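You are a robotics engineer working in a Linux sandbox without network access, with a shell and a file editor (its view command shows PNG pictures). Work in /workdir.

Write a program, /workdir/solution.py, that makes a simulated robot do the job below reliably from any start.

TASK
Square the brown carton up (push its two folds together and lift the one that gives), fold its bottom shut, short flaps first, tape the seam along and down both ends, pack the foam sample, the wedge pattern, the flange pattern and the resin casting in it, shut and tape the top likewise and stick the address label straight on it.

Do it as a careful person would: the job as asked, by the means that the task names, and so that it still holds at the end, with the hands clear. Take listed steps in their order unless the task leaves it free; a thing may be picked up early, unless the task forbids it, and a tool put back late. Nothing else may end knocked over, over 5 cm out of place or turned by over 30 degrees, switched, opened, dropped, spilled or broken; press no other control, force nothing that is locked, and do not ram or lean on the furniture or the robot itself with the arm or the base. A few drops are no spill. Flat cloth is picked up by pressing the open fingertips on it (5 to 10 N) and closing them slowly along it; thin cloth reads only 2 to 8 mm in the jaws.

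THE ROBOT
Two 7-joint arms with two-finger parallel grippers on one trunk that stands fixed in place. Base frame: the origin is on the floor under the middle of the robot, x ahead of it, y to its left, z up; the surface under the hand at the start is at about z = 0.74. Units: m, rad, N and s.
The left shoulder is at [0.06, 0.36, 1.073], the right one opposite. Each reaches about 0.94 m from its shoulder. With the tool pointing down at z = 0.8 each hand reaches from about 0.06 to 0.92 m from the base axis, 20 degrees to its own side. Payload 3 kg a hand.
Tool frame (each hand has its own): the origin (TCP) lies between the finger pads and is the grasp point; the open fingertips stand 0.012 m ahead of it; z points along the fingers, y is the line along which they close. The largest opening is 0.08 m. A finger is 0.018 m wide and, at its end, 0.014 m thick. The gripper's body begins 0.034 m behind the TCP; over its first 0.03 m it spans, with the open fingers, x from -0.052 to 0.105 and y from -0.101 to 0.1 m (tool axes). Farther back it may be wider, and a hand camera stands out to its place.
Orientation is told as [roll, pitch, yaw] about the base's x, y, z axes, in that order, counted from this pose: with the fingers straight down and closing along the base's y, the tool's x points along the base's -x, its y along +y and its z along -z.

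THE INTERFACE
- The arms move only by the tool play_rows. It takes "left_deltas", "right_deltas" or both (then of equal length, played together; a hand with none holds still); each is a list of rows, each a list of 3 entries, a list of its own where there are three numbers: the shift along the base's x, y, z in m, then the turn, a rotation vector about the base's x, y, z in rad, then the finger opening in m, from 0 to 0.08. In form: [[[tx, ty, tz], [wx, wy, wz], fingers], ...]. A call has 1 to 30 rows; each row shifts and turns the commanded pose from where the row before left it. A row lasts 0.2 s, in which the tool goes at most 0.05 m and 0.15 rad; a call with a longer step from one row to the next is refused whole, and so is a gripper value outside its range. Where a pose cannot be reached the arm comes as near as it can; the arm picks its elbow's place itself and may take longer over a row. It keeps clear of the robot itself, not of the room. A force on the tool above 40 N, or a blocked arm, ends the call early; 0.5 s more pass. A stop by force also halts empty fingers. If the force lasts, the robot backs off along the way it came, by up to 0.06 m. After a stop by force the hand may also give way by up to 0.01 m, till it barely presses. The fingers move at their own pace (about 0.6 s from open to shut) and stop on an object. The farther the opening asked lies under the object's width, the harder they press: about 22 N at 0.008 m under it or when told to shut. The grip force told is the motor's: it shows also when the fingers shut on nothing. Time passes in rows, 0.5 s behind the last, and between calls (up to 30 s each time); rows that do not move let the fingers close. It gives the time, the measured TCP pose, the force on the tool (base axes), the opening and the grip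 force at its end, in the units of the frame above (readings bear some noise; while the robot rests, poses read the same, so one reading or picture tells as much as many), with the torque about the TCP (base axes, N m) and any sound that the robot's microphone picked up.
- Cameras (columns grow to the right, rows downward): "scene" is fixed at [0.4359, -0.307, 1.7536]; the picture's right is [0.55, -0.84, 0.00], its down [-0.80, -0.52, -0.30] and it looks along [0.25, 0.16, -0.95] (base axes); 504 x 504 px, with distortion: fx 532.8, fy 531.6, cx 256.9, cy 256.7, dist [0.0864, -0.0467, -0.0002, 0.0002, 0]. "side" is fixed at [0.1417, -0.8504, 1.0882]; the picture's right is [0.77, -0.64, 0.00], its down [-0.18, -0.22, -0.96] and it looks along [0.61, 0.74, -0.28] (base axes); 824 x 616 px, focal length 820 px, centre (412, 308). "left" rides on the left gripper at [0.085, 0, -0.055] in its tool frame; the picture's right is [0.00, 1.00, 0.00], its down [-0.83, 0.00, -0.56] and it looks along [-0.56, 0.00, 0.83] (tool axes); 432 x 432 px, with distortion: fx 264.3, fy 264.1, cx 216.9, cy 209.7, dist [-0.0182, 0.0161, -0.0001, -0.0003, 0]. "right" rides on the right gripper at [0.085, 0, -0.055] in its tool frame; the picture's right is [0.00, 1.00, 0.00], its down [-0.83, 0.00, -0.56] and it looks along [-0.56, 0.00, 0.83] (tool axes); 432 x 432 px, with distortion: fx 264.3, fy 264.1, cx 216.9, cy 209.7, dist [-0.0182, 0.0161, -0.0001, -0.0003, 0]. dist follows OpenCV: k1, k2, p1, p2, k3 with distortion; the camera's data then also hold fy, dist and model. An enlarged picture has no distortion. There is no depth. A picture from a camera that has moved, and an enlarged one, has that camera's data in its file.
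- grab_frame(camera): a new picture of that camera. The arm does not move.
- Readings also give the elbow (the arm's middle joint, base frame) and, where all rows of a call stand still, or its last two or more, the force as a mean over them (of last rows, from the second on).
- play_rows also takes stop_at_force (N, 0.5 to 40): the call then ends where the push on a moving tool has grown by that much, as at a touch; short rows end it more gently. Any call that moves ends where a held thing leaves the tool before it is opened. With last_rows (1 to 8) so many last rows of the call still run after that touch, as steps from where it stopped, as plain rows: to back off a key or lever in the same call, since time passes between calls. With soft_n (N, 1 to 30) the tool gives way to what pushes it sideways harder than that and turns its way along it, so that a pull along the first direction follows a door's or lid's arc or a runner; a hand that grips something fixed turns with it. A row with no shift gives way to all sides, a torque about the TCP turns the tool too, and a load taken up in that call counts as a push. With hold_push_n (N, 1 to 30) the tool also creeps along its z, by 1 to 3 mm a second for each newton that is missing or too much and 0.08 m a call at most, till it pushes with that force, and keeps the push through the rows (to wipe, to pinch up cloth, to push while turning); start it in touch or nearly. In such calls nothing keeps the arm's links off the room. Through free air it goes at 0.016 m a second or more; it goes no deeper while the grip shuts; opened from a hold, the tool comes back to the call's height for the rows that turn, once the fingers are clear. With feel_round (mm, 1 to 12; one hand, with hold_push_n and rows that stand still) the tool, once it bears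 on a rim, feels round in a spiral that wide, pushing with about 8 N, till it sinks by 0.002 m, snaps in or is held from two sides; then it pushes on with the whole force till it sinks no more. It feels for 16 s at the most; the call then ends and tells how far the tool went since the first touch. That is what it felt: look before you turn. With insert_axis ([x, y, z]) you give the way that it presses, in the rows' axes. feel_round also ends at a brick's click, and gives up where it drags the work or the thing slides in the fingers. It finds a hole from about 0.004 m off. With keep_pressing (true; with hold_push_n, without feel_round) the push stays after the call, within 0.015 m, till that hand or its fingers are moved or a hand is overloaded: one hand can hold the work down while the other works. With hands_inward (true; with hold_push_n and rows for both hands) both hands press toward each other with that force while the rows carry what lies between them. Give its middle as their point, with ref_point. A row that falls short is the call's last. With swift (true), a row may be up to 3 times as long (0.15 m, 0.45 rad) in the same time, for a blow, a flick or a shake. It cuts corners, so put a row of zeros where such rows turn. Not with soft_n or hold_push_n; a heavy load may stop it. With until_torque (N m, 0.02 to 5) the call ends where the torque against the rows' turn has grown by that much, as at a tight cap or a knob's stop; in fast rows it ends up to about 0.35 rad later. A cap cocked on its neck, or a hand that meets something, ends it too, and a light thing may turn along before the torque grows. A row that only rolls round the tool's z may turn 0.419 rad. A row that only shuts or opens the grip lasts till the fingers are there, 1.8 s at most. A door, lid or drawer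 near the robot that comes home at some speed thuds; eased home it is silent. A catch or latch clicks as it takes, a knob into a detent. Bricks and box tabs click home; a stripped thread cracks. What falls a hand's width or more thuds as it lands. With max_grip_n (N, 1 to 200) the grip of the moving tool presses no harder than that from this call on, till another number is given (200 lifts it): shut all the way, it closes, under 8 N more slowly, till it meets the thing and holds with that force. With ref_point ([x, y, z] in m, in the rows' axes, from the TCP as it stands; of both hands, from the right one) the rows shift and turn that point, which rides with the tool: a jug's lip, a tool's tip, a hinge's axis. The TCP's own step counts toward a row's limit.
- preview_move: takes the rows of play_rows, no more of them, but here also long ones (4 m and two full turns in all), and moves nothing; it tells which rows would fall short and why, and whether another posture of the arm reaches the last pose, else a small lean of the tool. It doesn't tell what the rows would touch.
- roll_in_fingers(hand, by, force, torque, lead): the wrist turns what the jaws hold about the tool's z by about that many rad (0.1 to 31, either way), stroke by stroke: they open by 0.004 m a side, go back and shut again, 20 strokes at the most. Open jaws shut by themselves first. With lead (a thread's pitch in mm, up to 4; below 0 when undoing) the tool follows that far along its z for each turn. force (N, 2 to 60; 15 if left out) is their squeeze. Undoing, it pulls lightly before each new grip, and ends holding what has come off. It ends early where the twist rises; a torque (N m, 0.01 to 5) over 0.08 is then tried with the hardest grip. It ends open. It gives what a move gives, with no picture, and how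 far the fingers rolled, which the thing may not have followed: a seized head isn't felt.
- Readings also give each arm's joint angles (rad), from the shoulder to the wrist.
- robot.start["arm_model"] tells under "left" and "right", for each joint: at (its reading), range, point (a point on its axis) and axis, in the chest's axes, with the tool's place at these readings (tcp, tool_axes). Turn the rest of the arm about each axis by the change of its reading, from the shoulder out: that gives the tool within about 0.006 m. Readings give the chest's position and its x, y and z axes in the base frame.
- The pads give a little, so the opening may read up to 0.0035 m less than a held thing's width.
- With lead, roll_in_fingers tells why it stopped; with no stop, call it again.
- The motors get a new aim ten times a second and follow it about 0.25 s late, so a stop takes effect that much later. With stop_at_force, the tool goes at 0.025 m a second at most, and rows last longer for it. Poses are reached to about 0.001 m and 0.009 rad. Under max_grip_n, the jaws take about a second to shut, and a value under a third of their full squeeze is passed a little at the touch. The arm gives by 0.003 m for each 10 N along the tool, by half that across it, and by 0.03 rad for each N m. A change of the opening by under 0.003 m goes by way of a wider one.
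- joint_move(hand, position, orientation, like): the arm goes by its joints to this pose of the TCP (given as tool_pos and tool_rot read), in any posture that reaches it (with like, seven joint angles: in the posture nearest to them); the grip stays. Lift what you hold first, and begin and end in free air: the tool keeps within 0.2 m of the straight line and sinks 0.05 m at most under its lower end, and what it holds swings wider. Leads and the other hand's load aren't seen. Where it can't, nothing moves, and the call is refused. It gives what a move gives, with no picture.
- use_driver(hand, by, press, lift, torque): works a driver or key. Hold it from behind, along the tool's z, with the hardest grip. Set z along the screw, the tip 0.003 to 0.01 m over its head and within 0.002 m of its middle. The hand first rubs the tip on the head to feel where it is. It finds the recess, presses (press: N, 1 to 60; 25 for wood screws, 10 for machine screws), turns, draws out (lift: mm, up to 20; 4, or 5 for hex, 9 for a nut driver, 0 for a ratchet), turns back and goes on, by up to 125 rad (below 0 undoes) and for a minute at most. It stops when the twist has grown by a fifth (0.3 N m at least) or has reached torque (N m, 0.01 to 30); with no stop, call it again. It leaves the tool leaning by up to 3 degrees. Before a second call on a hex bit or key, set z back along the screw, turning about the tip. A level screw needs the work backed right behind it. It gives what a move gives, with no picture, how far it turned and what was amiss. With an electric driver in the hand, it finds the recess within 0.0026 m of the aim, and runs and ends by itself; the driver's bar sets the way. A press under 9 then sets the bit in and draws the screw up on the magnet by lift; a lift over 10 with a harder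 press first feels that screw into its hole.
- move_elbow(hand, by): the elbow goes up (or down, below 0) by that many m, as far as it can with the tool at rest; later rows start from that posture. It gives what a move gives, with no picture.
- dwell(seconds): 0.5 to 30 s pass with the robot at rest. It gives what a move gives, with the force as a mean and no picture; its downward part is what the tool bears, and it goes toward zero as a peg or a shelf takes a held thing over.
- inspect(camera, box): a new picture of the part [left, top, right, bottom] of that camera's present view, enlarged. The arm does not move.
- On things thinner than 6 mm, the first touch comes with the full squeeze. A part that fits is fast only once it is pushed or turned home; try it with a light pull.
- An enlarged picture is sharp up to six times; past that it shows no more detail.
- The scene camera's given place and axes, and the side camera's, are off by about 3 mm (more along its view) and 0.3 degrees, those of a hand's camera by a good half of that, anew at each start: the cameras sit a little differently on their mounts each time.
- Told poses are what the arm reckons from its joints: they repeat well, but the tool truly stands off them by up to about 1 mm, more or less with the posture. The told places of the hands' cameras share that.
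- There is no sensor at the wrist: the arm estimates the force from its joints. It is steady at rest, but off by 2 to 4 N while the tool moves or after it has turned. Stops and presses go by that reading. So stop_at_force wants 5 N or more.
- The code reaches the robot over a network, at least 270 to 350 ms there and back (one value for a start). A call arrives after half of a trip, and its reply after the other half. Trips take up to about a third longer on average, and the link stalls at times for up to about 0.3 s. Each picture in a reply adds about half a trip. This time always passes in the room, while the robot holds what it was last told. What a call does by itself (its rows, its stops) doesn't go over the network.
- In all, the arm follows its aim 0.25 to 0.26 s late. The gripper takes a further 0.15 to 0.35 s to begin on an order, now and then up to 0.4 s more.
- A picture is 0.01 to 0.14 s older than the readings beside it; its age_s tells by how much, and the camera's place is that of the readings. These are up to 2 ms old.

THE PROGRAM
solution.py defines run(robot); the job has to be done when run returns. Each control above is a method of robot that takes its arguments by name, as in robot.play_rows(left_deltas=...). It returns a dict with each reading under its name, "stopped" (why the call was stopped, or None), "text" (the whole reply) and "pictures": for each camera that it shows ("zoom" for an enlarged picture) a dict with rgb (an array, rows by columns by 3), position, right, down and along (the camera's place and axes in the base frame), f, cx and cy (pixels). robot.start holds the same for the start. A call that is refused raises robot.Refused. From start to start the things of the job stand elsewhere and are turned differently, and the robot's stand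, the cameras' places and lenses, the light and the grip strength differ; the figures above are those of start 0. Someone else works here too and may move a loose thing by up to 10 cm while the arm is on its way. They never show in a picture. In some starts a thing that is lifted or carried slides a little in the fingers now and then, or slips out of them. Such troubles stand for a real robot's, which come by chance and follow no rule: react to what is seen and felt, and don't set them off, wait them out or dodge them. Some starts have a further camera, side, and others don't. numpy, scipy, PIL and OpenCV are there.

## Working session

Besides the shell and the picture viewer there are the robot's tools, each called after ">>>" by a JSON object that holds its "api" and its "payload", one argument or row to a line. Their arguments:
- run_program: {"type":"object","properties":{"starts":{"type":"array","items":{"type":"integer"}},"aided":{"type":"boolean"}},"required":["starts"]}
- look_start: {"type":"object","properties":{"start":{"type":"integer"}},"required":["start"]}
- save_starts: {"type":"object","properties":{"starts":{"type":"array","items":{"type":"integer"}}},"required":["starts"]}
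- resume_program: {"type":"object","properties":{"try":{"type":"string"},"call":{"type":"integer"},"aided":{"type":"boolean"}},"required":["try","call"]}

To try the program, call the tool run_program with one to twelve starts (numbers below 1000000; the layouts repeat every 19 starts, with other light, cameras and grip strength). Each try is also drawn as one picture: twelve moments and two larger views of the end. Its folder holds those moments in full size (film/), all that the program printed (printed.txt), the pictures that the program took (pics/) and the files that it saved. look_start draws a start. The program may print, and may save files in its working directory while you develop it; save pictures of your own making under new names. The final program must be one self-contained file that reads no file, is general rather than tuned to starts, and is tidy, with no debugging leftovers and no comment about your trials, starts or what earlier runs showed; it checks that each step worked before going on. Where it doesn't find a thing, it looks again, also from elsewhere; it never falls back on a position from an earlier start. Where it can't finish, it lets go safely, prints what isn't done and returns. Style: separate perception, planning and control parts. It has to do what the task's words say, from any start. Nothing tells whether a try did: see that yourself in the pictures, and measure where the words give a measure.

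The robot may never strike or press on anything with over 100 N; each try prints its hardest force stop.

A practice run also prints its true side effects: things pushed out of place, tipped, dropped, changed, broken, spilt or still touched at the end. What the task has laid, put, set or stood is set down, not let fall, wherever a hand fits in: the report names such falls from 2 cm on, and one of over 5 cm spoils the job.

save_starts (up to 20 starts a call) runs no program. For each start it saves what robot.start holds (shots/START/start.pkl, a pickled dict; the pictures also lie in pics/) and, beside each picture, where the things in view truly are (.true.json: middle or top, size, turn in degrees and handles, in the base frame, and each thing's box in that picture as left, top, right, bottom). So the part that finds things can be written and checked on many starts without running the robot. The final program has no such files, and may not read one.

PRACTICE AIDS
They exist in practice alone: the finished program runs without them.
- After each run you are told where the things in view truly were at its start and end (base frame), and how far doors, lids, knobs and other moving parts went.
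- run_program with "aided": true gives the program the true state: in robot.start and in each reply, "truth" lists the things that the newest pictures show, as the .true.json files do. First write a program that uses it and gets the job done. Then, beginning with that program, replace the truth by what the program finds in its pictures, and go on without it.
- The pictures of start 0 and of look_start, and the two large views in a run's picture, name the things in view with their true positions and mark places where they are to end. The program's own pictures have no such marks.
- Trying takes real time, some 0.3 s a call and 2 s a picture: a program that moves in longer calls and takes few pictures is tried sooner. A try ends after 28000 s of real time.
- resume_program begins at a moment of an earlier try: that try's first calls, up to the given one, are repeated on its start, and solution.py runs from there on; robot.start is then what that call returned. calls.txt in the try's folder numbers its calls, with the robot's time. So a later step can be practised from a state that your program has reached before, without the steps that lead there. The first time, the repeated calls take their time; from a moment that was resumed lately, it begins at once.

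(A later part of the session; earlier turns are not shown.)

```bash
cd /workdir && sed -n 421,660p src/5_job.py; cat src/4_control.py
```

```text
            self.arms.play(alone("right", self.arms.aim["right"]), max_grip_n=FULL_GRIP)
        raise Trouble("can't get at the tape gun")

    def take_gun(self):
        for _ in range(ATTEMPTS):
            self.ready_gun()
            grasp = gun_grasp(self.gun)
            self.arms.move("right", grasp.shifted(-0.02 * heading(self.gun.yaw)).up(0.08).jaws(0.08))
            if handle_at(self.look("right"), self.gun) < 0.3:
                continue
            self.arms.move("right", grasp.up(0.045).slow(2), grasp.slow(5), grasp.jaws(0.0).slow(5))
            if 0.016 < self.arms.opening("right") < 0.028:
                self.handle = handle_seen(self.look("right")[0], self.arms.pose("right"))
                if self.handle is not None:
                    self.arms.move("right", grasp.jaws(0.0).up(0.03).slow(4), grasp.jaws(0.0).up(0.1).slow(3))
                    if not self.gun.near(self.gun_home, 0.06, 30):
                        self.arms.move("right", grasp.jaws(0.0).up(0.28).slow(7), GUN_LEVEL.up(0.09).slow(12))
                    return
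            self.arms.move("right", grasp.slow(3), grasp.up(0.1))
        raise Trouble("can't get hold of the tape gun")

    def gun_slip(self):
        """By how much the gun has turned and sunk in the fingers since it was taken."""
        seen = handle_seen(self.look("right")[0], self.arms.pose("right"), self.handle)
        if seen is None:
            raise Trouble("the tape gun is not in the hand")
        return (seen - self.handle)[:2]

    def return_gun(self):
        if self.arms.aim["right"].R[2, 2] > -0.9:
            top = max(self.arms.aim["right"].p[2] - TABLE - 0.22, 2 * SHUT)
            way = gun_way(self.carton, min(top, STILTS + SHUT) + 0.03)
            self.arms.move("right", *way[::-1])
        rest = Pose(self.gun_home.origin, self.gun_home.axes)
        self.arms.move("right", rest.holding(gun_hold()).up(0.1).slow(14))
        slip, deeper = self.gun_slip()
        rest = rest.holding(gun_hold(slip, 0, deeper))
        self.arms.move("right", rest.up(0.04).slow(3), rest.up(0.015).slow(3))
        self.arms.feel("right", rest.up(-0.001))
        self.gun, self.handle = self.gun_home, None
        self.arms.move("right", self.arms.aim["right"].jaws(0.05).slow(4), rest.up(0.04).slow(2), rest.up(0.2))

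    def lay_tape(self, top):
        way = gun_way(self.carton, top)
        self.arms.move("right", way[0].slow(14), *way[1:])
        slip, deeper = self.gun_slip()
        views = self.look("left")
        seen = gun_seen(views[0], self.arms.pose("right"), slip, deeper)
        along = seen[1] if seen is not None and abs(seen[1]) > 0.007 else 0.0
        if abs(slip) > 16 or deeper > 0.01 or abs(along) > 0.018:
            raise Trouble("the tape gun has slid in the fingers")
        views[0].hide([self.arms.pose("right").carry(gun_hold().carry(part)) for part in GUN_PARTS], margin=6)
        self.follow_carton(views, lambda flaps: standing_carton(top - SHUT, flaps), [ALL_FOLDED, CLOSED])
        place = self.carton
        strokes, harder = (Taping(*(at(place, stroke) for stroke in
                                    taping_strokes(top, gun_hold(slip, along, deeper), extra)))
                           for extra in (0.0, 0.004))
        try:
            self.arms.play(strokes.hold_flaps)
            self.arms.play(strokes.anchor)
            if "rip" not in self.arms.sounds:
                strokes = harder
                self.arms.play(strokes.anchor)
            self.arms.play(strokes.onto_top)
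            self.arms.play(strokes.along_top)
            self.arms.raise_elbow("left")
            self.arms.try_play(strokes.hold_carton)
            self.arms.play(strokes.down_end)
            self.lift_left_hand(top, strokes.let_carton_go)
            self.arms.play(strokes.cut + strokes.leave)
        except Trouble:
            self.lift_left_hand(top, strokes.let_carton_go)
            self.arms.try_play(alone("right", *gun_escape(place, top, self.arms.aim["right"])) + strokes.leave)
            raise

    def lift_left_hand(self, top, stroke):
        pose = self.arms.aim["left"]
        if self.arms.off_aim("left", stroke[-1][0], 0.05):
            rise = max(TABLE + top + 0.13 - pose.p[2], 0.0)
            self.arms.try_play(alone("left", pose.up(rise / 6).slow(2), pose.up(rise)) + stroke)

    def see_shut_carton(self, middle):
        """Gives the views; the long flaps may stand up, but their angle is not measured."""
        stages = [rigid(standing_carton(middle, flaps)) for flaps in (CLOSED, ALL_FOLDED)]
        return self.see_carton(middle + 0.02, *stages)[2]

    def bring_shut_carton(self, middle, goal):
        if not self.carton.near(goal, 0.013, 4):
            self.arms.play(sliding_stroke(self.carton, goal, middle, CLOSED))
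            self.carton = goal
            self.see_shut_carton(middle)

    def taped(self, middle):
        seam, left, right = tape_cover(self.see_shut_carton(middle), self.carton, middle + SHUT)
        return seam > 0.85 and min(left, right) > 0.026

    def tape(self, middle):
        if not self.taped(middle):
            self.bring_shut_carton(middle, self.layout.work)
            self.take_gun()
            self.lay_tape(middle + SHUT)
            self.return_gun()
            if not self.taped(middle):
                raise Trouble("the tape is not on all the way")

    # ---- Packing ----

    def look_inside(self, item):
        """Look down into the carton, take its place anew, and give the item's span in it."""
        for _ in range(2):
            self.arms.travel(inside_view_poses(self.carton))
            views = self.look()
            found = locate(views, "card", lambda flaps: standing_carton(SHUT, flaps), [FLARED], self.carton)
            if found:
                self.carton = found.place
                return packed_span(views[0], self.carton, item)
            self.see_flaps(SHUT, FLARED)
        raise Trouble("can't see into the carton")

    def pack(self, stowing):
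        name, self.lift = stowing.name, 0.21
        if name in self.stowed and self.look_inside(ITEMS[name]):
            del self.items[name]
            return
        self.arms.travel((None, inside_view_poses(self.carton)[1]))

        def plan(item, place):
            boxes = self.obstacles(name) + carton_box(self.carton)
            grasp = plan_grasp(item, place, boxes, ("left",), (stowing.lean,))
            return grasp if grasp.room > -0.003 else None

        if not self.pick(name, plan):
            self.park(name, carton_box(self.carton))
            raise Trouble("there was no room to take it")
        self.stowed.add(name)
        self.stow(stowing, self.items[name][0])
        if not self.look_inside(ITEMS[name]):
            raise Trouble("it is not in the carton")
        del self.items[name]

    def stow(self, stowing, item):
        """Set the item in the left hand down in the carton, and push it aside for the next."""
        def hand(tilt, lean, height, x=None):
            return inside(tilt, lean, height, x).at(self.carton)

        lean = stowing.lean
        self.arms.move("left", hand(0, lean, 0.25), hand(0, lean, 0.15), hand(0, lean, 0.11).slow(3))
        self.arms.trim("left")
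        for tilt in (stowing.tilt, stowing.tilt / 2, 0):
            low = FLOOR + item.hi[2] * cos(tilt) + item.hi[1] * abs(sin(tilt))
            self.arms.move("left", hand(0, lean, low + 0.055).slow(2), hand(tilt, lean, low + 0.042).slow(4))
            self.arms.feel("left", hand(tilt, lean, low))
            if self.arms.pose("left").p[2] < TABLE + low + 0.012 or tilt == 0:
                break
            self.arms.move("left", hand(tilt, lean, low + 0.045).slow(3))
        self.carried = None
        released = self.arms.aim["left"].jaws(self.arms.opening("left") + 0.011)
        self.arms.move("left", released.slow(4), hand(tilt, lean, max(0.072, released.p[2] - TABLE + 0.02)).slow(3))
        if stowing.push and tilt == stowing.tilt:
            tilt, x, opening = stowing.push
            lean = 5
            self.arms.move("left", hand(tilt, lean, 0.068).jaws(0.0).slow(6), hand(tilt, lean, 0.06))
            self.arms.feel("left", hand(tilt, lean, 0.038))
            if self.arms.pose("left").p[2] < TABLE + 0.046:
                upright = hand(0, lean, 0.038, x)
                self.arms.move("left", upright.slow(5), *[upright.jaws(grip).slow(2) for grip
                                                         in np.arange(0.02, opening + 0.001, 0.02)],
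                               upright.jaws(max(opening - 0.03, 0)).slow(2))
        self.arms.move("left", hand(0, lean, 0.095).slow(5), hand(0, lean, 0.25))

    # ---- The label ----

    def face_label(self):
        """Bring the left hand before the label, in a posture from which it reaches the label."""
        stroke = sum(label_pick_stroke(self.label), [])
        above = stroke[0][0].up(0.08)
        self.arms.move("left", above)
        for like in LABEL_POSTURES:
            if self.arms.can_play(stroke):
                break
            self.arms.reposture("left", above, like)
        self.arms.play(stroke[:1])

    def take_label(self):
        for _ in range(ATTEMPTS):
            self.face_label()
            label = find_label(self.look("left"), around(self.label, 0.12))
            if label is None:
                self.label = find_label(self.look_over_table(), (0.5, 1.05, -0.3, 0.35)) or self.label
                continue
            moved, self.label = label.distance(self.label) > 0.015, label
            if not moved:
                there, away = label_pick_stroke(label)
                self.arms.play(there)
                self.has_label = True
                self.arms.play(away)
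                return
        raise Trouble("can't see the label on its feeder")

    def stick_label(self):
        self.see_shut_carton(SHUT)
        if not self.has_label:
            self.bring_shut_carton(SHUT, plan_labelling(self.table, self.fixtures(), self.label, self.carton))
            self.take_label()
            self.see_shut_carton(SHUT)
        hold = label_hold()
        watch = looking(self.carton.to_base(LABEL_SPOT + Z * 0.06), self.carton.yaw + 165, 50, 0.32)
        self.arms.play([(label_hover(hold, 0.08).at(self.carton), watch.jaws(0.08))])
        for height in (0.05, 0.03, 0.025):
            self.arms.move("left", label_hover(hold, height).at(self.carton).slow(4))
            views = self.look("right")
            hold = label_seen(views[0], self.arms.pose("left"))
            if hold is None:
                self.has_label = False
                raise Trouble("the label is not in the hand")
            views[0].hide([self.arms.pose("left").carry(hold.carry(LABEL))])
            self.follow_carton(views, *rigid(standing_carton(SHUT, CLOSED)))
        self.has_label = False
        if not self.arms.try_play(at(self.carton, labelling_stroke(hold))):
            self.arms.move("left", self.arms.aim["left"].jaws(0.012).slow(4))
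            self.arms.back_off()

    def check_label(self):
        views = self.see_shut_carton(SHUT)
        label = find_stuck_label(views, self.carton, LABEL_SPOT)
        if label is None:
            self.arms.play(at(self.carton, pressing_stroke()))
            raise Trouble("the label doesn't lie flat on the top")
        if abs(label[2]) > 6:
            print(f"The label is {abs(label[2]):.0f} degrees off straight.")


def run(robot):
    Job(robot).run()


# ======================================================================
# Control: the arms
# ======================================================================

ROW_SHIFT, ROW_TURN = 0.04, 0.14
SHORTFALLS = 8                   # small ones that a stroke may have


class Arms:
    """Plays strokes, and keeps track of where each hand has been told to be."""

    def __init__(self, robot):
        self.robot = robot
        self.reply = robot.start
        self.sounds = []
        self.aim = {hand: self.pose(hand).jaws(float(np.clip(self.opening(hand), 0, 0.08)))
                    for hand in HANDS}

    def pose(self, hand):
        turn = Rotation.from_euler("xyz", self.reply[f"{hand}_tool_rot"]).as_matrix()
        return Pose(np.array(self.reply[f"{hand}_tool_pos"], float), turn @ DOWN)

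    def opening(self, hand):
        return self.reply[f"{hand}_gripper_width"]

    def holds(self, hand):
        """Whether the fingers grip something thicker than card."""
        return self.opening(hand) > 0.012 and self.reply[f"{hand}_grip_force"] > 3

    def off_aim(self, hand, goal, distance=0.01):
        pose = self.pose(hand)
        return (np.linalg.norm(pose.p - goal.p) > distance
                or np.linalg.norm(rotation_vector(pose.R @ goal.R.T)) > 6 * distance)

    def trim(self, hand):
        """Count further moves from where the hand really is."""
        self.aim[hand] = self.pose(hand).jaws(self.aim[hand].grip)

    @staticmethod
    def turning(hand, start, goal):
        """Orientations on the way as a function of the share, going round the side the wrist allows."""
        if max(start.R[2, 2], goal.R[2, 2]) > -0.4:
            turn = rotation_vector(goal.R @ start.R.T)
            return lambda share: Rotation.from_rotvec(turn * share).as_matrix() @ start.R
        yaws = [twist(hand, pose)[0] for pose in (start, goal)]
        leans = [rotation_vector(spin(Z, -yaw) @ pose.R @ DOWN) for yaw, pose in zip(yaws, (start, goal))]
        return lambda share: (spin(Z, yaws[0] + share * (yaws[1] - yaws[0]))
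                              @ Rotation.from_rotvec(leans[0] + share * (leans[1] - leans[0])).as_matrix() @ DOWN)

    def divided(self, stroke):
        """The stroke with a pose for each moving hand in each row."""
        now = {hand: self.aim[hand] for index, hand in enumerate(HANDS) if any(pair[index] for pair in stroke)}
        rows = []
        for pair in stroke:
            goals = {hand: pair[HANDS.index(hand)] or now[hand] for hand in now}
            ways = {hand: self.turning(hand, now[hand], goal) for hand, goal in goals.items()}
            count = max(max(goal.rows, np.linalg.norm(goal.p - now[hand].p) / ROW_SHIFT,
                            *(np.linalg.norm(rotation_vector(ways[hand](s + 0.01) @ ways[hand](s).T))
                              * 100 / ROW_TURN for s in (0, 0.5, 0.99))) for hand, goal in goals.items())
            for share in np.linspace(0, 1, int(np.ceil(count - 1e-6)) + 1)[1:]:
                rows.append({hand: Pose(now[hand].p + share * (goal.p - now[hand].p), ways[hand](share),
                                        float(now[hand].grip if goal.grip is None else goal.grip))
                             for hand, goal in goals.items()})
            now = rows[-1]
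        return rows

    def deltas(self, rows):
        deltas = {}
        for hand in rows[0]:
            poses = [self.aim[hand]] + [row[hand] for row in rows]
            deltas[f"{hand}_deltas"] = [[(b.p - a.p).tolist(), rotation_vector(b.R @ a.R.T).tolist(), b.grip]
                                        for a, b in zip(poses, poses[1:])]
        return deltas

    def can_play(self, stroke):
        """Whether the arms reach the poses of a short stroke from their present posture."""
        rows = self.divided([tuple(pose and pose.slow(1) for pose in pair) for pair in stroke])
        return "short by" not in self.robot.preview_move(**self.deltas(rows[:30]))["text"]

    def send(self, rows, **options):
        """Play up to 30 rows, and give the number of those that were begun."""
        self.reply = self.robot.play_rows(**self.deltas(rows), **options)
        for line in re.findall(r"heard:(.*)", self.reply["text"]):
            self.sounds += re.findall(r"\w+", line)
        ended = re.search(r"(?:stopped in|arm can:) row (\d+)", f"{self.reply['stopped']} {self.reply['text']}")
        count = min(int(ended.group(1)), len(rows)) if ended else len(rows)
        self.aim.update(rows[count - 1])
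        return count

    def play(self, stroke, **options):
        """Play a stroke in the base frame; raise Trouble if it is stopped or falls well short."""
        rows, self.sounds = self.divided(stroke), []
        for _ in range(len(rows) // 30 + SHORTFALLS):
            rows = rows[self.send(rows[:30], **options):]
            short = re.findall(r"(left|right) hand out of reach", self.reply["text"])
            astray = any(self.off_aim(hand, self.aim[hand], 0.02) for hand in short)
            for hand in HANDS if self.reply["stopped"] else short:
                self.trim(hand)
                if self.reply[f"{hand}_grip_force"] < 3 and self.opening(hand) > self.aim[hand].grip + 0.004:
                    self.aim[hand] = self.aim[hand].jaws(min(self.opening(hand), 0.08))
            if self.reply["stopped"] or astray:
                break
            if not rows:
                return
            rows = self.divided([tuple(map(row.get, HANDS)) for row in rows])
        raise Trouble(self.reply["stopped"] or "a pose is out of reach")

    def move(self, hand, *poses):
        self.play(alone(hand, *poses))

    def try_play(self, stroke, **options):
        try:
            self.play(stroke, **options)
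        except Trouble:
            return False
        return True

    def feel(self, hand, *poses):
        """Move slowly through the poses, but no farther than to a touch."""
        try:
            self.play(alone(hand, *poses), stop_at_force=8)
        except Trouble as trouble:
            if "changed by" not in str(trouble):
                raise

    def travel(self, pair):
        """Go through free air, rising early, and end with elbow and wrist in a plain posture."""
        halfway = tuple(goal and Pose(self.aim[hand].p + (goal.p - self.aim[hand].p)
                                      * (0.35, 0.35, 0.8 if goal.p[2] > self.aim[hand].p[2] else 0.1),
                                      self.turning(hand, self.aim[hand], goal)(0.3))
                        for hand, goal in zip(HANDS, pair))
        self.try_play([halfway, pair])
        for hand, goal in zip(HANDS, pair):
            joints = self.reply[f"{hand}_joint angles"]
            if goal and (self.off_aim(hand, goal) or abs(joints[2]) > 0.9 or abs(joints[4]) > 0.9):
                self.reposture(hand, goal)

    def reposture(self, hand, goal, like=None):
        """Go to the goal by the joints, in a posture like the given or else the plain one."""
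        azimuth = bearing(goal.p - SHOULDERS[hand])
        turns = np.radians([-azimuth, twist(hand, goal)[0] - azimuth]) * SIDES[hand]
        try:
            self.reply = self.robot.joint_move(
                hand=hand, position=goal.p.tolist(), like=like or [turns[0], 0.0, 0.0, 2.1, 0.0, 1.0, turns[1]],
                orientation=Rotation.from_matrix(goal.R @ DOWN).as_euler("xyz").tolist())
        except self.robot.Refused:
            pass
        self.trim(hand)
        if self.off_aim(hand, goal):
            raise Trouble(f"the {hand} hand can't get into place")

    def raise_elbow(self, hand):
        self.reply = self.robot.move_elbow(hand=hand, by=0.15)

    def back_off(self):
        """Take both hands off whatever they touch, up and apart."""
        low = [hand for hand in HANDS if self.aim[hand].p[2] < 1.12]
        for hand in low:
            pose = self.aim[hand]
            away = Z if pose.R[2, 2] < -0.85 else unit(0.5 * Z - pose.R[:, 2])
            self.try_play(alone(hand, pose.shifted(0.03 * away).slow(4)))
        for hand in low:
            pose = self.aim[hand]
            inward = unit((SHOULDERS[hand] - pose.p) * (1, 1, 0)) * 0.04 * (stretch(hand, pose) > 0.62)
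            rise = max(1.07 - pose.p[2], 0.06)
            self.try_play(alone(hand, pose.up(0.6 * rise).slow(8), pose.up(rise).shifted(inward).slow(4)))
        for hand in HANDS:
            crowding = 0.3 - (self.aim["left"].p[1] - self.aim["right"].p[1])
            if crowding > 0:
                self.try_play(alone(hand, self.aim[hand].shifted(Y * SIDES[hand] * min(crowding, 0.15))))

    def picture(self, hand):
        reply = self.robot.grab_frame(camera=hand)
        return reply["pictures"][hand]
```

```bash
cd /workdir && sed -n 75,205p src/3_planning.py; cat src/2b_finders.py
```

```text
LEFT_ASIDE = looking(vec(0.55, 0.4, TABLE), 0, 72, 0.5)


def survey_poses(x):
    """Base frame: both cameras looking down on the table at this distance from the robot."""
    return tuple(looking(vec(x, y, TABLE), 0, 72, 0.53).jaws(0.08) for y in (0.12, -0.44))


def carton_view_poses(place, height):
    """Base frame: each camera sees its own end of the carton and the near wall."""
    target = place.to_base(Z * height)
    yaw = np.clip(place.yaw, -115, -85)
    return tuple(looking(target, yaw + turn, 50, 0.44).jaws(0.08) for turn in (38, 142))


def inside_view_poses(place):
    """Base frame: the left camera over the open carton, and the right one well aside."""
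    return (Pose(vec(0, -0.03, 0.35), tipped(Y, 16, Y), 0.08).at(place),
            looking(place.to_base(Z * 0.08), place.yaw + 165, 45, 0.56))


def drag_stroke(start, end, radius, skew):
    """Base frame: both hands press on the flat carton and slide it from start to end."""
    angle = skew - 90 - start.toward(end, 0.5).yaw
    span = min(radius / max(abs(cos(angle)), 0.01), 0.105 / max(abs(sin(angle)), 0.01))

    def pressing(hand):
        inward = heading(angle) * SIDES[hand]
        point = X * FLAT_MIDDLE - inward * span
        point[2] = 0.0045 + 0.0056 * np.clip((point[0] + LENGTH / 2) / WIDTH, 0, 1)

        def pose_for(lean):
            return fingertip(point, tipped(inward, lean), 0.0, (0.009, 0, 0.012))

        return pose_for(max(least_lean(hand, place, lambda lean: pose_for(lean).up(0.05),
                                       (6, 10, 14, 18, 22)) for place in (start, end)))

    pair = tuple(map(pressing, HANDS))
    stroke = at(start, [raised(pair, 0.13), raised(pair, 0.05), slow(raised(pair, 0.006), 4),
                        slow(pair, 3)])
    return stroke + glide(pair, start, end, 0.012) + at(end, [slow(pair, 2), slow(raised(pair, 0.01), 2), raised(pair, 0.1)])


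def squaring_strokes(start=2.0, tip=0.0045, firm=0.0065):
    """Squeeze the folds together and lift the right one, then bend the walls past square.

    The right fingers bear down on their fold by firm, so that the carton does not slide.
    """
    def stop(lean, squeeze):
        point = vec(squeeze - LENGTH / 2, 0, 0.001 + 0.018 * sin(lean))
        return fingertip(point, tipped(X, lean), 0.05)

    def fold(angle, squeeze=0.0, press=0.0):
        point = vec(LENGTH / 2 + WIDTH * cos(angle) - squeeze, 0, tip + WIDTH * sin(angle) - press)
        return fingertip(point, tipped(-X, 15, -Y), 0.018, (0, -0.009, 0.012))

    def press(angle):
        return np.interp(angle, (30, 60, 80, 105, 130), (0, firm / 2, firm, firm, firm / 2))

    def lifting(angle):
        return (stop(np.interp(angle, (25, 55), (5, 25)),
                     np.interp(angle, (10, 30, 50, 70, 90), (0.009, 0.004, 0.002, -0.002, -0.016))),
                fold(angle, np.interp(angle, (10, 30, 70, 90), (0.009, 0.004, 0.001, 0)), press(angle)))

    apart = stop(5, -0.011), fold(start, -0.011)
    angles = [a for a in (3, 4, 6, 8, 11, 14, 17, 20, *range(25, 91, 5)) if a > start]
    lift = [raised(apart, 0.045), slow(raised(apart, 0.01), 4), slow(apart, 3),
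            slow((stop(5, 0), fold(start)), 2), slow(lifting(start), 3)] + list(map(lifting, angles))
    aside = lift[-1][0]
    bend = alone("left", aside.shifted(vec(-0.03, 0, 0.01)), aside.shifted(vec(-0.12, 0, 0.14)))
    bend += alone("right", *[fold(a, 0, press(a)) for a in np.linspace(94, 132, 9)],
                  *[fold(a, 0, press(a) * (a > 75)) for a in np.linspace(132, 68, 13)],
                  fold(64).shifted(vec(0.004, 0, 0.008)).slow(3),
                  fold(64).shifted(vec(0.03, 0, 0.03)).slow(3))
    return [raised(apart, 0.13)], lift, bend


class Turn(NamedTuple):
    """A turn of the carton about its length, clamped between the hands by its end walls."""
    before: float                # heights of its middle
    after: float
    grip: tuple                  # from its middle, away from the robot and up
    roll: float                  # of the hands at first, away from the robot
    sweep: float


STAND_UP = Turn(SIDE, STILTS, (-0.012, 0.012), -45, 90)
SHIFT = Turn(STILTS, STILTS, (0.0, 0.0), 0, 0)
LAY_DOWN = Turn(STILTS, SIDE, (0.0, 0.015), 55, -90)
SET_UPRIGHT = Turn(SIDE, SHUT + 0.001, (0.012, 0.02), 58, -90)


def carrying_strokes(turn):
    """Taking hold, turning on the spot and letting go."""
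    def clamp(share, gap, lift=0.0, rows=1):
        angle = turn.sweep * share
        height = turn.before * cos(angle) + turn.after * abs(sin(angle)) + lift
        point = Z * height + spin(X, -angle) @ vec(0, *turn.grip)
        return tuple(fingertip(point - side * X * (END + gap),
                               spin(X, -turn.roll - angle) @ tipped(side * X, 50), 0.05).slow(rows)
                     for side in (1, -1))

    take = [clamp(0, 0.06, 0.14), clamp(0, 0.05, 0.05), clamp(0, 0.045, 0, 3), clamp(0, 0.025, 0, 2),
            clamp(0, -0.004, 0, 7), clamp(0, -0.004, 0.015, 2)]
    roll = [clamp(share, -0.004, 0.015) for share in np.linspace(0, 1, 13 if turn.sweep else 1)]
    leave = [clamp(1, -0.004, 0.015), clamp(1, -0.004, -0.0005, 3), clamp(1, -0.004, -0.0005, 2),
             clamp(1, 0.006, 0, 3), clamp(1, 0.04, 0.02), clamp(1, 0.06, 0.14)]
    return take, roll, leave


def glide(pair, start, end, step=0.02):
    """Base frame: the hands ride with the carton from start to end."""
    steps = int(max(start.distance(end), abs(wrap(end.yaw - start.yaw)) / 250) / step) + 1
    return [at(start.toward(end, (k + 1) / steps), [pair])[0] for k in range(steps)]


def carrying_stroke(turn, start, pivot, end):
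    """Base frame: the whole way, with the turn made at the pivot."""
    take, roll, leave = carrying_strokes(turn)
    return (at(start, take) + glide(roll[0], start, pivot) + at(pivot, roll[1:])
            + glide(roll[-1], pivot, end) + at(end, leave[1:]))


def pressing_on_top(top, fold=90):
    """Each hand with one finger on either long flap."""
    radius = 0.066
    return tuple(fingertip(vec(-side * 0.09, 0, top + radius * cos(fold)), tipped(side * X, 33),
                           2 * (SIDE - radius * sin(fold)), (0.009, 0, 0.012)) for side in (1, -1))



# ======================================================================
# Perception: finding and checking the things
# ======================================================================

PLACE_SPREAD = (0.02, 0.02, 15)


class Found(NamedTuple):
    place: Place
    state: np.ndarray            # angles of walls or flaps
    score: float


def level_grid(xs, ys, height=0.0):
    return np.stack(np.meshgrid(xs, ys, [height], indexing="ij"), -1)[:, :, 0]


def locate(views, colour, shape, states=((),), near=None, area=None,
           yaws=range(0, 360, 15), least=0.55, spacing=5.0):
    """Find shape(state) at the expected place or else anywhere in the area; None if not there."""
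    def model(values):
        return placed(shape(values[3:]))(values)

    def attempt(guesses):
        spread = PLACE_SPREAD + (20,) * len(states[0])
        return best_fit(views, colour, model, guesses, spread, least, spacing=spacing)

    fits = [attempt([(*near, *state) for state in states])] if near else []
    if area and not (fits and fits[0] and fits[0].score > 0.75):
        for state in states:
            parts = shape(state)
            marks = [(colour, inner_points(parts, 150 if len(parts) > 2 else 40))]
            fits.append(attempt([(*place, *state)
                                 for place in search(views, marks, area, yaws, 0.01, keep=2)]))
    best = max(filter(None, fits), key=lambda f: f.score, default=None)
    return best and Found(Place(*best.values[:2], wrap(best.values[2])), best.values[3:], best.score)


def rigid(parts):
    """The shape and the states of a thing that has no moving parts."""
    return lambda _: parts, [()]


def find_board(views):
    """The instruction board, known by its brown drawings."""
    margins = on_board(*itertools.product((-0.185, -0.025, 0.025, 0.18), (0.02, 0.04, 0.06)),
                       *itertools.product((0.13, 0.17), (0.11, 0.14, 0.17)))
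    marks = [("card", inner_points(DRAWINGS[:2], 40)), ("pale", margins)]
    guesses = search(views, marks, (0.6, 1.1, -0.7, 0.2), range(-32, 33, 8), 0.008, keep=4)
    best = best_fit(views, "card", placed(DRAWINGS), guesses, PLACE_SPREAD, 0.3, spacing=3.0)
    return best and Place(*best.values)


def straight_edge(views, lines):
    """Where, among parallel lines of points, the colour first changes along most of their length."""
    steps = []
    for view in views:
        pixels = view.project(lines)
        colours, clear = np.log(view.read(view.rgb, pixels) + 8), view.read(view.clear, pixels) > 0.99
        step = np.linalg.norm(colours[3:] - colours[:-3], axis=-1)
        steps.append(np.ma.array(step, mask=~(clear[3:] & clear[:-3])))
    steps = np.ma.hstack(steps)
    sharpness = np.ma.median(steps, axis=1).filled(0) * (steps.count(1) > 20)
    return lines[np.argmax(sharpness > 0.5 * sharpness.max()) + 2, 0]


def find_table(views, things):
    """The table's edges and the board on it; the things are left out of account."""
    for view in views:
        view.hide(things, margin=5)
    lo, hi = np.vstack(things).min(0), np.vstack(things).max(0)
    lines = level_grid(np.arange(lo[0] + 0.03, 0.2, -0.0025), np.arange(-0.7, hi[1], 0.005), TABLE)
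    front = straight_edge(views, lines)[0]
    lines = level_grid(front + np.arange(0.02, 0.4, 0.005), np.arange(hi[1] - 0.03, 0.7, 0.0025), TABLE)
    return Table(front, straight_edge(views, lines.swapaxes(0, 1))[1], find_board(views))


def lying_shape(state):
    return lying_carton(max(state[0], 0.5))


def find_flat_carton(views, area, near=None):
    """The flat or partly opened carton; the slots between its flaps tell its two ends apart."""
    found = locate(views, "card", lying_shape, [(2,)], near, area, range(0, 180, 10))
    if found is None or found.state[0] > 8:
        return found
    slot = np.array([(WIDTH - LENGTH / 2, side * y, 0.011)
                     for side in (-1, 1) for y in np.arange(0.06, 0.12, 0.005)])

    def dullest(place):
        lines = place.to_base(slot + X * np.arange(-0.012, 0.013, 0.002)[:, None, None])
        dips = []
        for view in views:
            pixels = view.project(lines)
            light = view.read(view.map("light"), pixels)[:, view.read(view.clear, pixels).min(0) > 0.99]
            dips += list(light[3:-3].min(0) / np.median(light, axis=0))
        return np.mean(dips) if dips else 0.9

    turned = Place(*found.place.to_base(X * 2 * FLAT_MIDDLE)[:2], wrap(found.place.yaw + 180))
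    if dullest(turned) < dullest(found.place):
        return locate(views, "card", lying_shape, [(2,)], turned)
    return found


def shows_carton(views, place, panels):
    """Whether the views show card where the panels should be, as far as they see them."""
    signs = evidence(views, "card", place.to_base(inner_points(panels, 400)))
    return np.sum(signs < -0.5) <= 0.12 * np.sum(np.abs(signs) > 0.5)


def find_item(views, item, near=None, area=None):
    yaws = [0] if item.round else range(0, 360, 30)
    return locate(views, item.colour, *rigid(item.parts), near, area, yaws, spacing=2.5)


def handle_at(views, gun):
    """From -1 to 1, whether the views show the gun's handle at this place."""
    return evidence(views, "red", gun.to_base(inner_points([GUN_HANDLE], 60))).mean()


def find_gun(views, area, sides=(1,)):
    """The gun, known by its red handle and hub.  Its state is 1, or -1 where it lies with its plate up."""
    finds = []
    for side in sides:
        hub = GUN_HUB if side > 0 else GUN_HUB[GUN_HUB[:, 1] > 0.035] * (1, -1, 1)
        marks = [("red", inner_points([GUN_HANDLE], 30)), ("red", inner_points([hub], 24))]
        for guess in search(views, marks, area, range(-180, 180, 8), 0.008, keep=4):
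            best = fit(views, "red", placed([GUN_HANDLE, hub]), guess, PLACE_SPREAD, spacing=3.0)
            place = Place(*best.values[:2], wrap(best.values[2]))
            signs = [evidence(views, colour, place.to_base(points)).mean() for colour, points in marks]
            if best.score > 0.5 and best.count > 30 and min(signs) > 0.25:
                finds.append(Found(place, side, best.score + min(signs)))
    return max(finds, key=lambda found: found.score, default=None)


def find_gun_on_edge(views, area):
    """The gun where a fall has left it on its edge.  Its state is the side toward which its plate faces."""
    finds = []
    for side in (1, -1):
        handle, roll, hub = map(gun_on_edge(side).carry, (GUN_HANDLE, GUN_ROLL, GUN_HUB))
        marks = [("red", inner_points([handle], 30)), ("gun", inner_points([roll], 24))]
        for guess in search(views, marks, area, range(-180, 180, 8), 0.008, keep=2):
            best = fit(views, "gun", placed([handle, roll]), guess, PLACE_SPREAD, spacing=3.0)
            place = Place(*best.values[:2], wrap(best.values[2]))
            signs = [evidence(views, colour, place.to_base(points)).mean()
                     for colour, points in marks + [("red", inner_points([hub], 24))]]
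            if best.score > 0.4 and min(signs[:2]) > 0.4:
                finds.append(Found(place, side, best.score + 0.3 * signs[2]))
    return max(finds, key=lambda found: found.score, default=None)


def find_label(views, area):
    """The place of the label: its dark feeder is found first, and then which way the label lies on it."""
    rim = level_grid(np.arange(-0.025, 0.08, 0.015), (-0.05, 0.05), FEEDER_HEIGHT).reshape(-1, 3)
    rear = level_grid((0.07,), np.arange(-0.03, 0.031, 0.015), FEEDER_HEIGHT).reshape(-1, 3)
    paper = level_grid(np.arange(-0.05, 0.051, 0.02), (-0.031, 0.031), FEEDER_HEIGHT).reshape(-1, 3)
    guesses = []
    for place in search(views, [("dark", np.vstack([rim, rear])), ("pale", paper)], area,
                        range(-90, 91, 10), 0.006):
        feeder = fit(views, "dark", placed([FEEDER]), place, PLACE_SPREAD, spacing=3.0)
        if feeder.score > 0.35:
            middle = Place(*feeder.values).to_base(FEEDER.mean(0))
            guesses += [Place(*(middle - heading(yaw) * FEEDER.mean(0)[0])[:2], wrap(yaw))
                        for yaw in feeder.values[2] + vec(0, 90, -90)]
    best = best_fit(views, "pale", placed([LABEL + Z * FEEDER_HEIGHT]), guesses, (0.005, 0.005, 4), 0.55,
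                    reaches=(5, 4, 3, 3), spacing=3.0)
    return best and Place(*best.values)


def handle_seen(view, tool, guess=(0, 0, 0)):
    """Slip, depth and side shift of the gun's handle, as the holding hand's camera sees them."""
    front = block((-0.036, *GUN_HANDLE.min(0)[1:]), (0.04, *GUN_HANDLE.max(0)[1:]))

    def model(values):
        return [tool.carry(gun_hold(values[0], 0, values[1], values[2]).carry(front))]

    guesses = [(guess[0] + slip, *guess[1:]) for slip in (0, -6, 6, -12, 12, -18, 18)]
    best = best_fit([view], "red", model, guesses, (10, 0.004, 0.003), 0.45,
                    reaches=(10, 7, 4, 3, 2, 2), spacing=2.5)
    return best and best.values


def gun_seen(view, tool, slip, deeper):
    """How far the gun has slid along its handle, as the other hand's camera sees it."""
    def model(values):
        hold = gun_hold(*values)
        return [tool.carry(hold.carry(part)) for part in (GUN_HANDLE, GUN_ROLL)]

    best = best_fit([view], "gun", model, [(slip, 0, deeper, 0)], (1, 0.01, 0.002, 0.003), 0.3,
                    spacing=3.0)
    return best and best.values


def label_seen(view, tool):
    """The label's pose in the frame of the tool that holds it."""
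    def model(values):
        return [tool.carry(label_hold(*values).carry(LABEL))]

    guesses = [(12, turn, 0, 0) for turn in (0, -10, 10, -20, 20)]
    best = best_fit([view], "pale", model, guesses, (6, 10, 0.006, 0.006), 0.4, spacing=3.0)
    return best and label_hold(*best.values)


def find_stuck_label(views, place, near):
    """The label on the shut carton, in the carton's frame."""
    def model(values):
        return [place.to_base(LABEL @ spin(Z, values[2]).T + vec(*values[:2], 2 * SHUT))]

    guesses = [(near[0] + dx, near[1], turn) for dx in (0, -0.015, 0.015) for turn in (0, -12, 12)]
    best = best_fit(views, "pale", model, guesses, PLACE_SPREAD, 0.5, spacing=3.0)
    return best and best.values


def tape_tint(view, place, line):
    """How the colour beside a line in the seam's plane differs from that of the bare card farther out."""
    def colour(*offsets):
        points = place.to_base(line[:, None] + Y * vec(*offsets)[:, None])
        return np.median(np.log(view.read(view.rgb, view.project(points)) + 2), axis=1)

    bare = colour(-0.055, -0.048, -0.041, 0.041, 0.048, 0.055)
    return np.stack([colour(-0.012, -0.009, -0.006), colour(0.006, 0.009, 0.012)]) - bare


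def tape_cover(views, place, top):
    """The share of the seam under tape, and the lengths of the left and the right tail."""
    depths = np.arange(0.008, 0.041, 0.004)
    seam, tails = [], []
    for view, side in zip(views, (-1, 1)):
        tint = tape_tint(view, place, np.array([(side * x, 0, top) for x in np.arange(0.005, 0.105, 0.01)]))
        seam.append((tint[..., 0] - tint[..., 2]).min(0) > 0.3)
        tint = tape_tint(view, place, np.array([(side * END, 0, top - depth) for depth in depths]))
        tail = np.linalg.norm(tint, axis=-1).min(0) > 0.14
        tails.append(depths[tail].max() if tail[:3].sum() >= 2 else 0.0)
    return np.mean(seam), *tails


def packed_span(view, place, item):
    """From where to where along the carton the item lies inside it; None if it doesn't."""
    xs = np.arange(-0.106, 0.107, 0.004)
    grid = level_grid(xs, np.arange(-0.076, 0.077, 0.004), FLOOR + 0.02)
    counts = (evidence([view], item.colour, place.to_base(grid)) > 0.2).sum(1)
    return (xs[counts >= 2].min(), xs[counts >= 2].max()) if counts[counts >= 2].sum() > 25 else None
```

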